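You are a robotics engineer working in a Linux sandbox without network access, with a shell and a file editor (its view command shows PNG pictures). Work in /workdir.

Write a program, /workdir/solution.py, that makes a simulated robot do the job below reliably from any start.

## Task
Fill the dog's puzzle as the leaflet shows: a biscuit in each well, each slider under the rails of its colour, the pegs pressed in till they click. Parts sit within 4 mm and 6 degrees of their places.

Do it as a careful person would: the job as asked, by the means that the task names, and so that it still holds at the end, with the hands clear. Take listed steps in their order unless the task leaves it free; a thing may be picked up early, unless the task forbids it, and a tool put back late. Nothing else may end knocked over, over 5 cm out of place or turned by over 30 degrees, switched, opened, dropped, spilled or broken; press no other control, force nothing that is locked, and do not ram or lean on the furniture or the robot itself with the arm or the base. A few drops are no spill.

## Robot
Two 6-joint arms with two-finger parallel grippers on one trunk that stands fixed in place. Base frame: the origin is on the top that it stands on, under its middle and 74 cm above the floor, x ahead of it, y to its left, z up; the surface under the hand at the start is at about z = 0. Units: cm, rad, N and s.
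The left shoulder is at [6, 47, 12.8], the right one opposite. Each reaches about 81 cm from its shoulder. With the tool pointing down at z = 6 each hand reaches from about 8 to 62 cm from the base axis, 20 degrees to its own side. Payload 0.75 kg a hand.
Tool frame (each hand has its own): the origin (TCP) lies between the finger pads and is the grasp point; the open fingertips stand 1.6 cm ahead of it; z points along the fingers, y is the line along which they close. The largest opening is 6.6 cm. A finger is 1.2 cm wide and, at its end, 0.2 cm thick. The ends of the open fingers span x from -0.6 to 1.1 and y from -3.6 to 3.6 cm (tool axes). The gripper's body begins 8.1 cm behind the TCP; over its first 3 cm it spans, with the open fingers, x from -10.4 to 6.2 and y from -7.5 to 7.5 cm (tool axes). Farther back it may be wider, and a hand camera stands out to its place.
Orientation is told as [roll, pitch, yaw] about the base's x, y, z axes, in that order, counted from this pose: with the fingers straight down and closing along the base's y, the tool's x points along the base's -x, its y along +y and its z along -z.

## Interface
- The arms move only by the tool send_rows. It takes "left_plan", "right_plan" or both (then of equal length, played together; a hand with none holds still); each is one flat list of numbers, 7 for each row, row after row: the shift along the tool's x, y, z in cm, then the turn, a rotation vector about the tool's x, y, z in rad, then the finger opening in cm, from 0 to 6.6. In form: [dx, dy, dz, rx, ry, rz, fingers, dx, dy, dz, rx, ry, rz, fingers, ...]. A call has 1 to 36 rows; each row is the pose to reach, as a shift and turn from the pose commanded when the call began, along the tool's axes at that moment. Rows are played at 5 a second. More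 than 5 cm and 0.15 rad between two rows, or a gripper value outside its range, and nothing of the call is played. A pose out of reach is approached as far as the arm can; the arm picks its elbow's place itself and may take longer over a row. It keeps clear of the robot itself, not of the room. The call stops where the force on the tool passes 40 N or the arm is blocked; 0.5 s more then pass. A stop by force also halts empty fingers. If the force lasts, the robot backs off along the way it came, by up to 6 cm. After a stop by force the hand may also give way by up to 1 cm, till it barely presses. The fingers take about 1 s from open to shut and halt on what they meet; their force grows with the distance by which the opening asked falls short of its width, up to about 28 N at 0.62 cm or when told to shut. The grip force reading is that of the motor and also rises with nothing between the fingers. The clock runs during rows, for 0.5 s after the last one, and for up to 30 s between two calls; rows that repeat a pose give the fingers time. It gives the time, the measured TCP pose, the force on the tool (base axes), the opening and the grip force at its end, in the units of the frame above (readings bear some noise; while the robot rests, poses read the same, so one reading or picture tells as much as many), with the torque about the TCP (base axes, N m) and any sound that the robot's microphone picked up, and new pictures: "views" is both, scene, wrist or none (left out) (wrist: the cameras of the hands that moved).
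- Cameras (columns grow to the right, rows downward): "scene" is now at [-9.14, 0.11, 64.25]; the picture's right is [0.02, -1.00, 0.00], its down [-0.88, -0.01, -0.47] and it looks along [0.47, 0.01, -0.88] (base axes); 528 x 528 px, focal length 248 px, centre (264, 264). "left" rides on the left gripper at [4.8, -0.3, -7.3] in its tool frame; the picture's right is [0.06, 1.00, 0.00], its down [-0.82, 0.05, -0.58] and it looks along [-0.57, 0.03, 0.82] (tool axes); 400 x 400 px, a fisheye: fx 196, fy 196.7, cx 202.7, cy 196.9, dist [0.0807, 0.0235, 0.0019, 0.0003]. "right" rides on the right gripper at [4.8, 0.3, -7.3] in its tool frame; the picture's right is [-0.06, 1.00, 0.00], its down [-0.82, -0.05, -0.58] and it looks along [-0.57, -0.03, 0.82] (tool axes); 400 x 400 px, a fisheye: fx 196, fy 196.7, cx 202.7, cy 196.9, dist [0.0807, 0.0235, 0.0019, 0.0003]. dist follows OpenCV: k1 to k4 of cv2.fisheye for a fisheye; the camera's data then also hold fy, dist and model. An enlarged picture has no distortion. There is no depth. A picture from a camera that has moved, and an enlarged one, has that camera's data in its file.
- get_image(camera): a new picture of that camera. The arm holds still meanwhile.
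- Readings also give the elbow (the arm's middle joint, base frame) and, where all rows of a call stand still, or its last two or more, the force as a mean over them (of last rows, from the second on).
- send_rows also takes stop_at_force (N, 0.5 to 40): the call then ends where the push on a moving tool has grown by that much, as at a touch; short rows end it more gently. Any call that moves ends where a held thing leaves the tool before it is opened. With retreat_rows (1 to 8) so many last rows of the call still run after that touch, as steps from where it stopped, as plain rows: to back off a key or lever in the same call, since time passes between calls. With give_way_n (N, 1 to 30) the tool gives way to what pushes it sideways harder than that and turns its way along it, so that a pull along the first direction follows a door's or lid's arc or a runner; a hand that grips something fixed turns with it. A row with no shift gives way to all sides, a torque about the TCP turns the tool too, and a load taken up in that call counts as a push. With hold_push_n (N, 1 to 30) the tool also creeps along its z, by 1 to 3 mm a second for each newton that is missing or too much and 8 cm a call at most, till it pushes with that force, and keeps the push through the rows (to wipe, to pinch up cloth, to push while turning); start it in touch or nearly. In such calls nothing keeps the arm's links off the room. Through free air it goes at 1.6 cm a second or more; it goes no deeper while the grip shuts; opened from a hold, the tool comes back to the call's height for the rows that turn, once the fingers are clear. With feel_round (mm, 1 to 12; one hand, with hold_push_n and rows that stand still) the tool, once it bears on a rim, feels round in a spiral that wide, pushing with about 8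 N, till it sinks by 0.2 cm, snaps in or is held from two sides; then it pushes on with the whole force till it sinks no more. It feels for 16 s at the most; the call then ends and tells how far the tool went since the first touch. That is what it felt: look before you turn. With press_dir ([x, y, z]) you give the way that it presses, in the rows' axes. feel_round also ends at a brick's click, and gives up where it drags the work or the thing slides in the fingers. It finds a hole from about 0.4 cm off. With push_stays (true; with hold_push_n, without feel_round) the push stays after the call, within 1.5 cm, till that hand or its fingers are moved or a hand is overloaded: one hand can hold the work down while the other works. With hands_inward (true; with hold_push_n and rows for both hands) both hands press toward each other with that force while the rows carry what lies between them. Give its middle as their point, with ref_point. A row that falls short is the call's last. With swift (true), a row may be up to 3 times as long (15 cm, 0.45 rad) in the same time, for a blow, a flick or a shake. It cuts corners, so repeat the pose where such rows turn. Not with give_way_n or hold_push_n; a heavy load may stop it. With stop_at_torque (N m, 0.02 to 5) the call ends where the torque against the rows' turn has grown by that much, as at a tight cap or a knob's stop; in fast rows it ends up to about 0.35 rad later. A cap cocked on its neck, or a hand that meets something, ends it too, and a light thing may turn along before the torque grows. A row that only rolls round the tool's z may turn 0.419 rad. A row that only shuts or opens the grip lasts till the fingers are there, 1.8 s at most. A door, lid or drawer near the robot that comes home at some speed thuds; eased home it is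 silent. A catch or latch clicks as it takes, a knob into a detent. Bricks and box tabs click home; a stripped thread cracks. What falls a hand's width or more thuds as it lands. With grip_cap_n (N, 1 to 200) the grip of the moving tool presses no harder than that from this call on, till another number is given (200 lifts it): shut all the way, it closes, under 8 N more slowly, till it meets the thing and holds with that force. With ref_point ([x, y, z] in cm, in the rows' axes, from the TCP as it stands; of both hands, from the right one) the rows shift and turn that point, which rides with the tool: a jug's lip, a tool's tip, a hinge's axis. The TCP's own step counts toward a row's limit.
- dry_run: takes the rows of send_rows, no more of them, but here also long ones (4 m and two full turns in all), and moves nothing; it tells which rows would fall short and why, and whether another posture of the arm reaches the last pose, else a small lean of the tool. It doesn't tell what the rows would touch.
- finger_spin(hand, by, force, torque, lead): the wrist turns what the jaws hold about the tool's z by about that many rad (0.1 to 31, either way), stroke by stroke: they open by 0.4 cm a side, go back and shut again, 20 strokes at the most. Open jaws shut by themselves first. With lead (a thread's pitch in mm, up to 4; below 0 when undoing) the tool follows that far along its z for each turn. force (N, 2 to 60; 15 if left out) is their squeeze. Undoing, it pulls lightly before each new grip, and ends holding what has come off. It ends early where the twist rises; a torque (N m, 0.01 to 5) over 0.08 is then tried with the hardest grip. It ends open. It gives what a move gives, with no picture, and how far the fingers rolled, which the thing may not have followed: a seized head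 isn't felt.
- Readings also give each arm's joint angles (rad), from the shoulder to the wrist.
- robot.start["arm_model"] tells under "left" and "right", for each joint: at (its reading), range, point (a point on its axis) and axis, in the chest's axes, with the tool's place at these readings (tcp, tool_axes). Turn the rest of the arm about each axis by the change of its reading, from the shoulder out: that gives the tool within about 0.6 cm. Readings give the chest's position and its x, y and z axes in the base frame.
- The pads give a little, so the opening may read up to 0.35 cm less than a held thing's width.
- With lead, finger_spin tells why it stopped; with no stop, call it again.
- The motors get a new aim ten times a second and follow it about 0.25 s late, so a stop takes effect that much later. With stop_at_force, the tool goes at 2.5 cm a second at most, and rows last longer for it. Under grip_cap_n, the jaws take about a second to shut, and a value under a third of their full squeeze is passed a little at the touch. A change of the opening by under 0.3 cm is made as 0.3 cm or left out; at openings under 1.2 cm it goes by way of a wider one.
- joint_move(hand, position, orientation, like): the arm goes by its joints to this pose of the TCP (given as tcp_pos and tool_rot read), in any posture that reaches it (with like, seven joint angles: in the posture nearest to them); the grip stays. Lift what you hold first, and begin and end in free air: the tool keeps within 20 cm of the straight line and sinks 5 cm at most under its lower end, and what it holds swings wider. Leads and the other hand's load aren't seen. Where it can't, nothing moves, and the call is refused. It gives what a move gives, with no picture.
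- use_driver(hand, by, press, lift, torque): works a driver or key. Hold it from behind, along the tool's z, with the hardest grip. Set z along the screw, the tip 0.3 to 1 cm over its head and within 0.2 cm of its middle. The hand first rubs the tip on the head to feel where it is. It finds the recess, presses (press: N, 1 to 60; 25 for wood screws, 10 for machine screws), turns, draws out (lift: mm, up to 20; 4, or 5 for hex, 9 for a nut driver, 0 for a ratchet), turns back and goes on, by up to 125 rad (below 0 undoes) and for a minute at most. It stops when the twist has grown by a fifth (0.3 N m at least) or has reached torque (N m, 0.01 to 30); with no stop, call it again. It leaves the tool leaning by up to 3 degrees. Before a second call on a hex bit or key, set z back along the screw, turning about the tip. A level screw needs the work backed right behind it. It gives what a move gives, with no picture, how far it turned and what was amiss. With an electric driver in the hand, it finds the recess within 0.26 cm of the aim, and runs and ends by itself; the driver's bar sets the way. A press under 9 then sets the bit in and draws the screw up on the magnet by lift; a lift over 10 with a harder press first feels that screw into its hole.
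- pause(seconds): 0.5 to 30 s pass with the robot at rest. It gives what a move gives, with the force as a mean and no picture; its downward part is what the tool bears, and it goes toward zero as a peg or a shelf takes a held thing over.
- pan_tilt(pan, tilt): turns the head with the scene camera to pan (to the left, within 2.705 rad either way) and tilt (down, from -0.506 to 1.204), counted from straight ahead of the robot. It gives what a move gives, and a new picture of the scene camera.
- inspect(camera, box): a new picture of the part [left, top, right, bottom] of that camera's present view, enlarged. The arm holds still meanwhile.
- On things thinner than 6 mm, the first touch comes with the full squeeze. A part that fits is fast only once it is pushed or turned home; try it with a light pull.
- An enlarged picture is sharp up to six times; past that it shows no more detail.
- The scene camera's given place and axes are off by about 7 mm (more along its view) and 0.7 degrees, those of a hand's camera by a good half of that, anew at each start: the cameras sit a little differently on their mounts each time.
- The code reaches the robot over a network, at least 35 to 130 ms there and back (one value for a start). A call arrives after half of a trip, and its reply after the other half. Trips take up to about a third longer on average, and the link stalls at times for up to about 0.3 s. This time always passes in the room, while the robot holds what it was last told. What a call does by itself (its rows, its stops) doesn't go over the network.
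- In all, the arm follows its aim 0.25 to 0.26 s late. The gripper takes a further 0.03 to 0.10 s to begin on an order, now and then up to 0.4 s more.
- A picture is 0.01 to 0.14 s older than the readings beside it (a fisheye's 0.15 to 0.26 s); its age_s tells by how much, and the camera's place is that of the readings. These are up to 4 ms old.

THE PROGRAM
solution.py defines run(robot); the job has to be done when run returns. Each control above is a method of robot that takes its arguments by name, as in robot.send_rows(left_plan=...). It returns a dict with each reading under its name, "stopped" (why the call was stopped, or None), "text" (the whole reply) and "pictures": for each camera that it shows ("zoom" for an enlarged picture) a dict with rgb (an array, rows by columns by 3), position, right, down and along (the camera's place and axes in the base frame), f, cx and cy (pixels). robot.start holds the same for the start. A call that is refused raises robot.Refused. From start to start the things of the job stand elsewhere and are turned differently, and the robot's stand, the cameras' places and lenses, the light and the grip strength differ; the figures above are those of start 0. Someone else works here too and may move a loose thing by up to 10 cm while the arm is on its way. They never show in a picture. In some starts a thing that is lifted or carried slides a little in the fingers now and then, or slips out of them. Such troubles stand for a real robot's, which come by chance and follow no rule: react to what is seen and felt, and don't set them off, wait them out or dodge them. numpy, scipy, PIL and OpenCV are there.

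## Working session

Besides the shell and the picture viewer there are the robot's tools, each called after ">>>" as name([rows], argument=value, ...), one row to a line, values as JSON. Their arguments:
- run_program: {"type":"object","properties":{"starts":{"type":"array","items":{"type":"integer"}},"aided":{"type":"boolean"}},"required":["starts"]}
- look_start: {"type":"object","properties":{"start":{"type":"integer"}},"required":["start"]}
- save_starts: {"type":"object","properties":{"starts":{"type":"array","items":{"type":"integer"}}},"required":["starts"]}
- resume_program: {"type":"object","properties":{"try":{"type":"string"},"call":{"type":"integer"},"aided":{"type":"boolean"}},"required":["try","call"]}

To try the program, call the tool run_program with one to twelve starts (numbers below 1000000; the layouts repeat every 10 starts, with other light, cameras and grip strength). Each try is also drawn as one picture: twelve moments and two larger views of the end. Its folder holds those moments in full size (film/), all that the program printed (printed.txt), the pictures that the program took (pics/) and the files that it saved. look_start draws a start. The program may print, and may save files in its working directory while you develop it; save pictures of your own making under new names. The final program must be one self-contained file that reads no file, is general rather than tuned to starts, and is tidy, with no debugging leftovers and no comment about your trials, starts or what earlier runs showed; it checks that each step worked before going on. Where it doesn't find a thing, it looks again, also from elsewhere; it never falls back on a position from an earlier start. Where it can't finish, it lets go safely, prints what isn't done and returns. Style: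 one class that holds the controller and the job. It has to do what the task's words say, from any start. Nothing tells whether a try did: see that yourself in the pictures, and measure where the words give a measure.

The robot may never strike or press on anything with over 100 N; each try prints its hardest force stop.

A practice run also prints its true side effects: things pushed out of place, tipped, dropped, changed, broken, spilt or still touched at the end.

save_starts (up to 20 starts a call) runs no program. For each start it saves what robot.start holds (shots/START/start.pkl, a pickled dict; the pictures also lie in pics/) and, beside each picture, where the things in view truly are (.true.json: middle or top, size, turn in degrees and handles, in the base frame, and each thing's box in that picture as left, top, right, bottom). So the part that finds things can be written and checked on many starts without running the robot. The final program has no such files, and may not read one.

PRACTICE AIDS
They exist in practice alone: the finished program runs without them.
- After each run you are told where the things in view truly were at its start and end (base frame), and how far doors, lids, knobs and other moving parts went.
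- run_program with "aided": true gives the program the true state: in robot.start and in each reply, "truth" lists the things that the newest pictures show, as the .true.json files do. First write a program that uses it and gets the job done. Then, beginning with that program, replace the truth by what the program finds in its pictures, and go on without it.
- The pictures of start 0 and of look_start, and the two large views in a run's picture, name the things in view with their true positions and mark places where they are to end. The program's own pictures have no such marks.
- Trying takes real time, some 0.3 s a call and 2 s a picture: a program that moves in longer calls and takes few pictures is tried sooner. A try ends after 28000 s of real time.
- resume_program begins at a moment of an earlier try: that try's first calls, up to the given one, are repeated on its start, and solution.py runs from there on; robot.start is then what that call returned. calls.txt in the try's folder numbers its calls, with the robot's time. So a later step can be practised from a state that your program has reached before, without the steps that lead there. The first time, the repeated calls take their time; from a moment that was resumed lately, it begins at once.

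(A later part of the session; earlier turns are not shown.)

View /tmp/m.png

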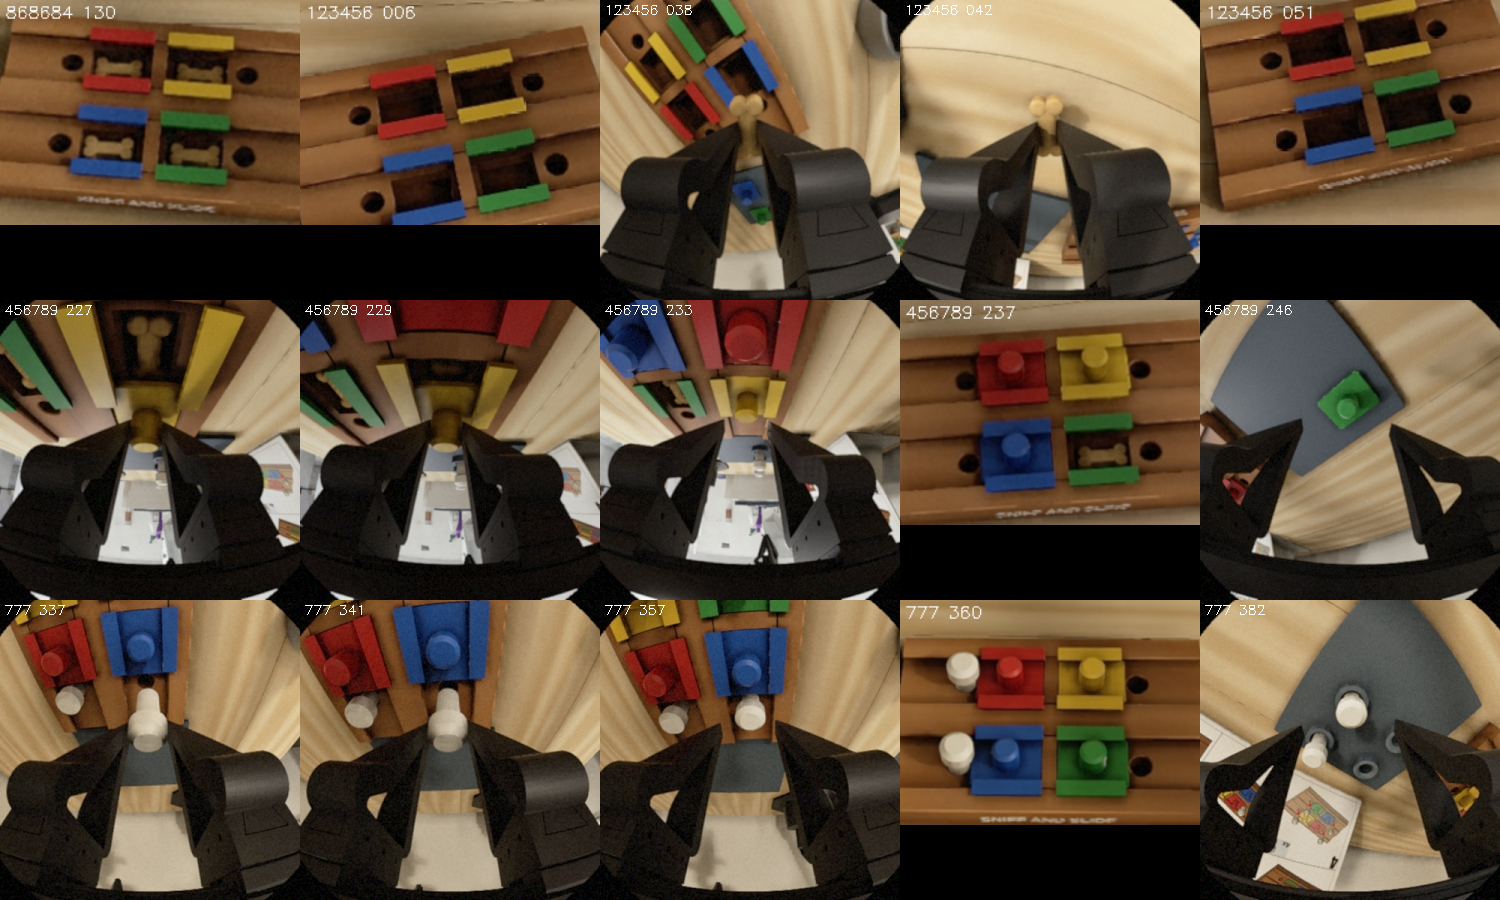

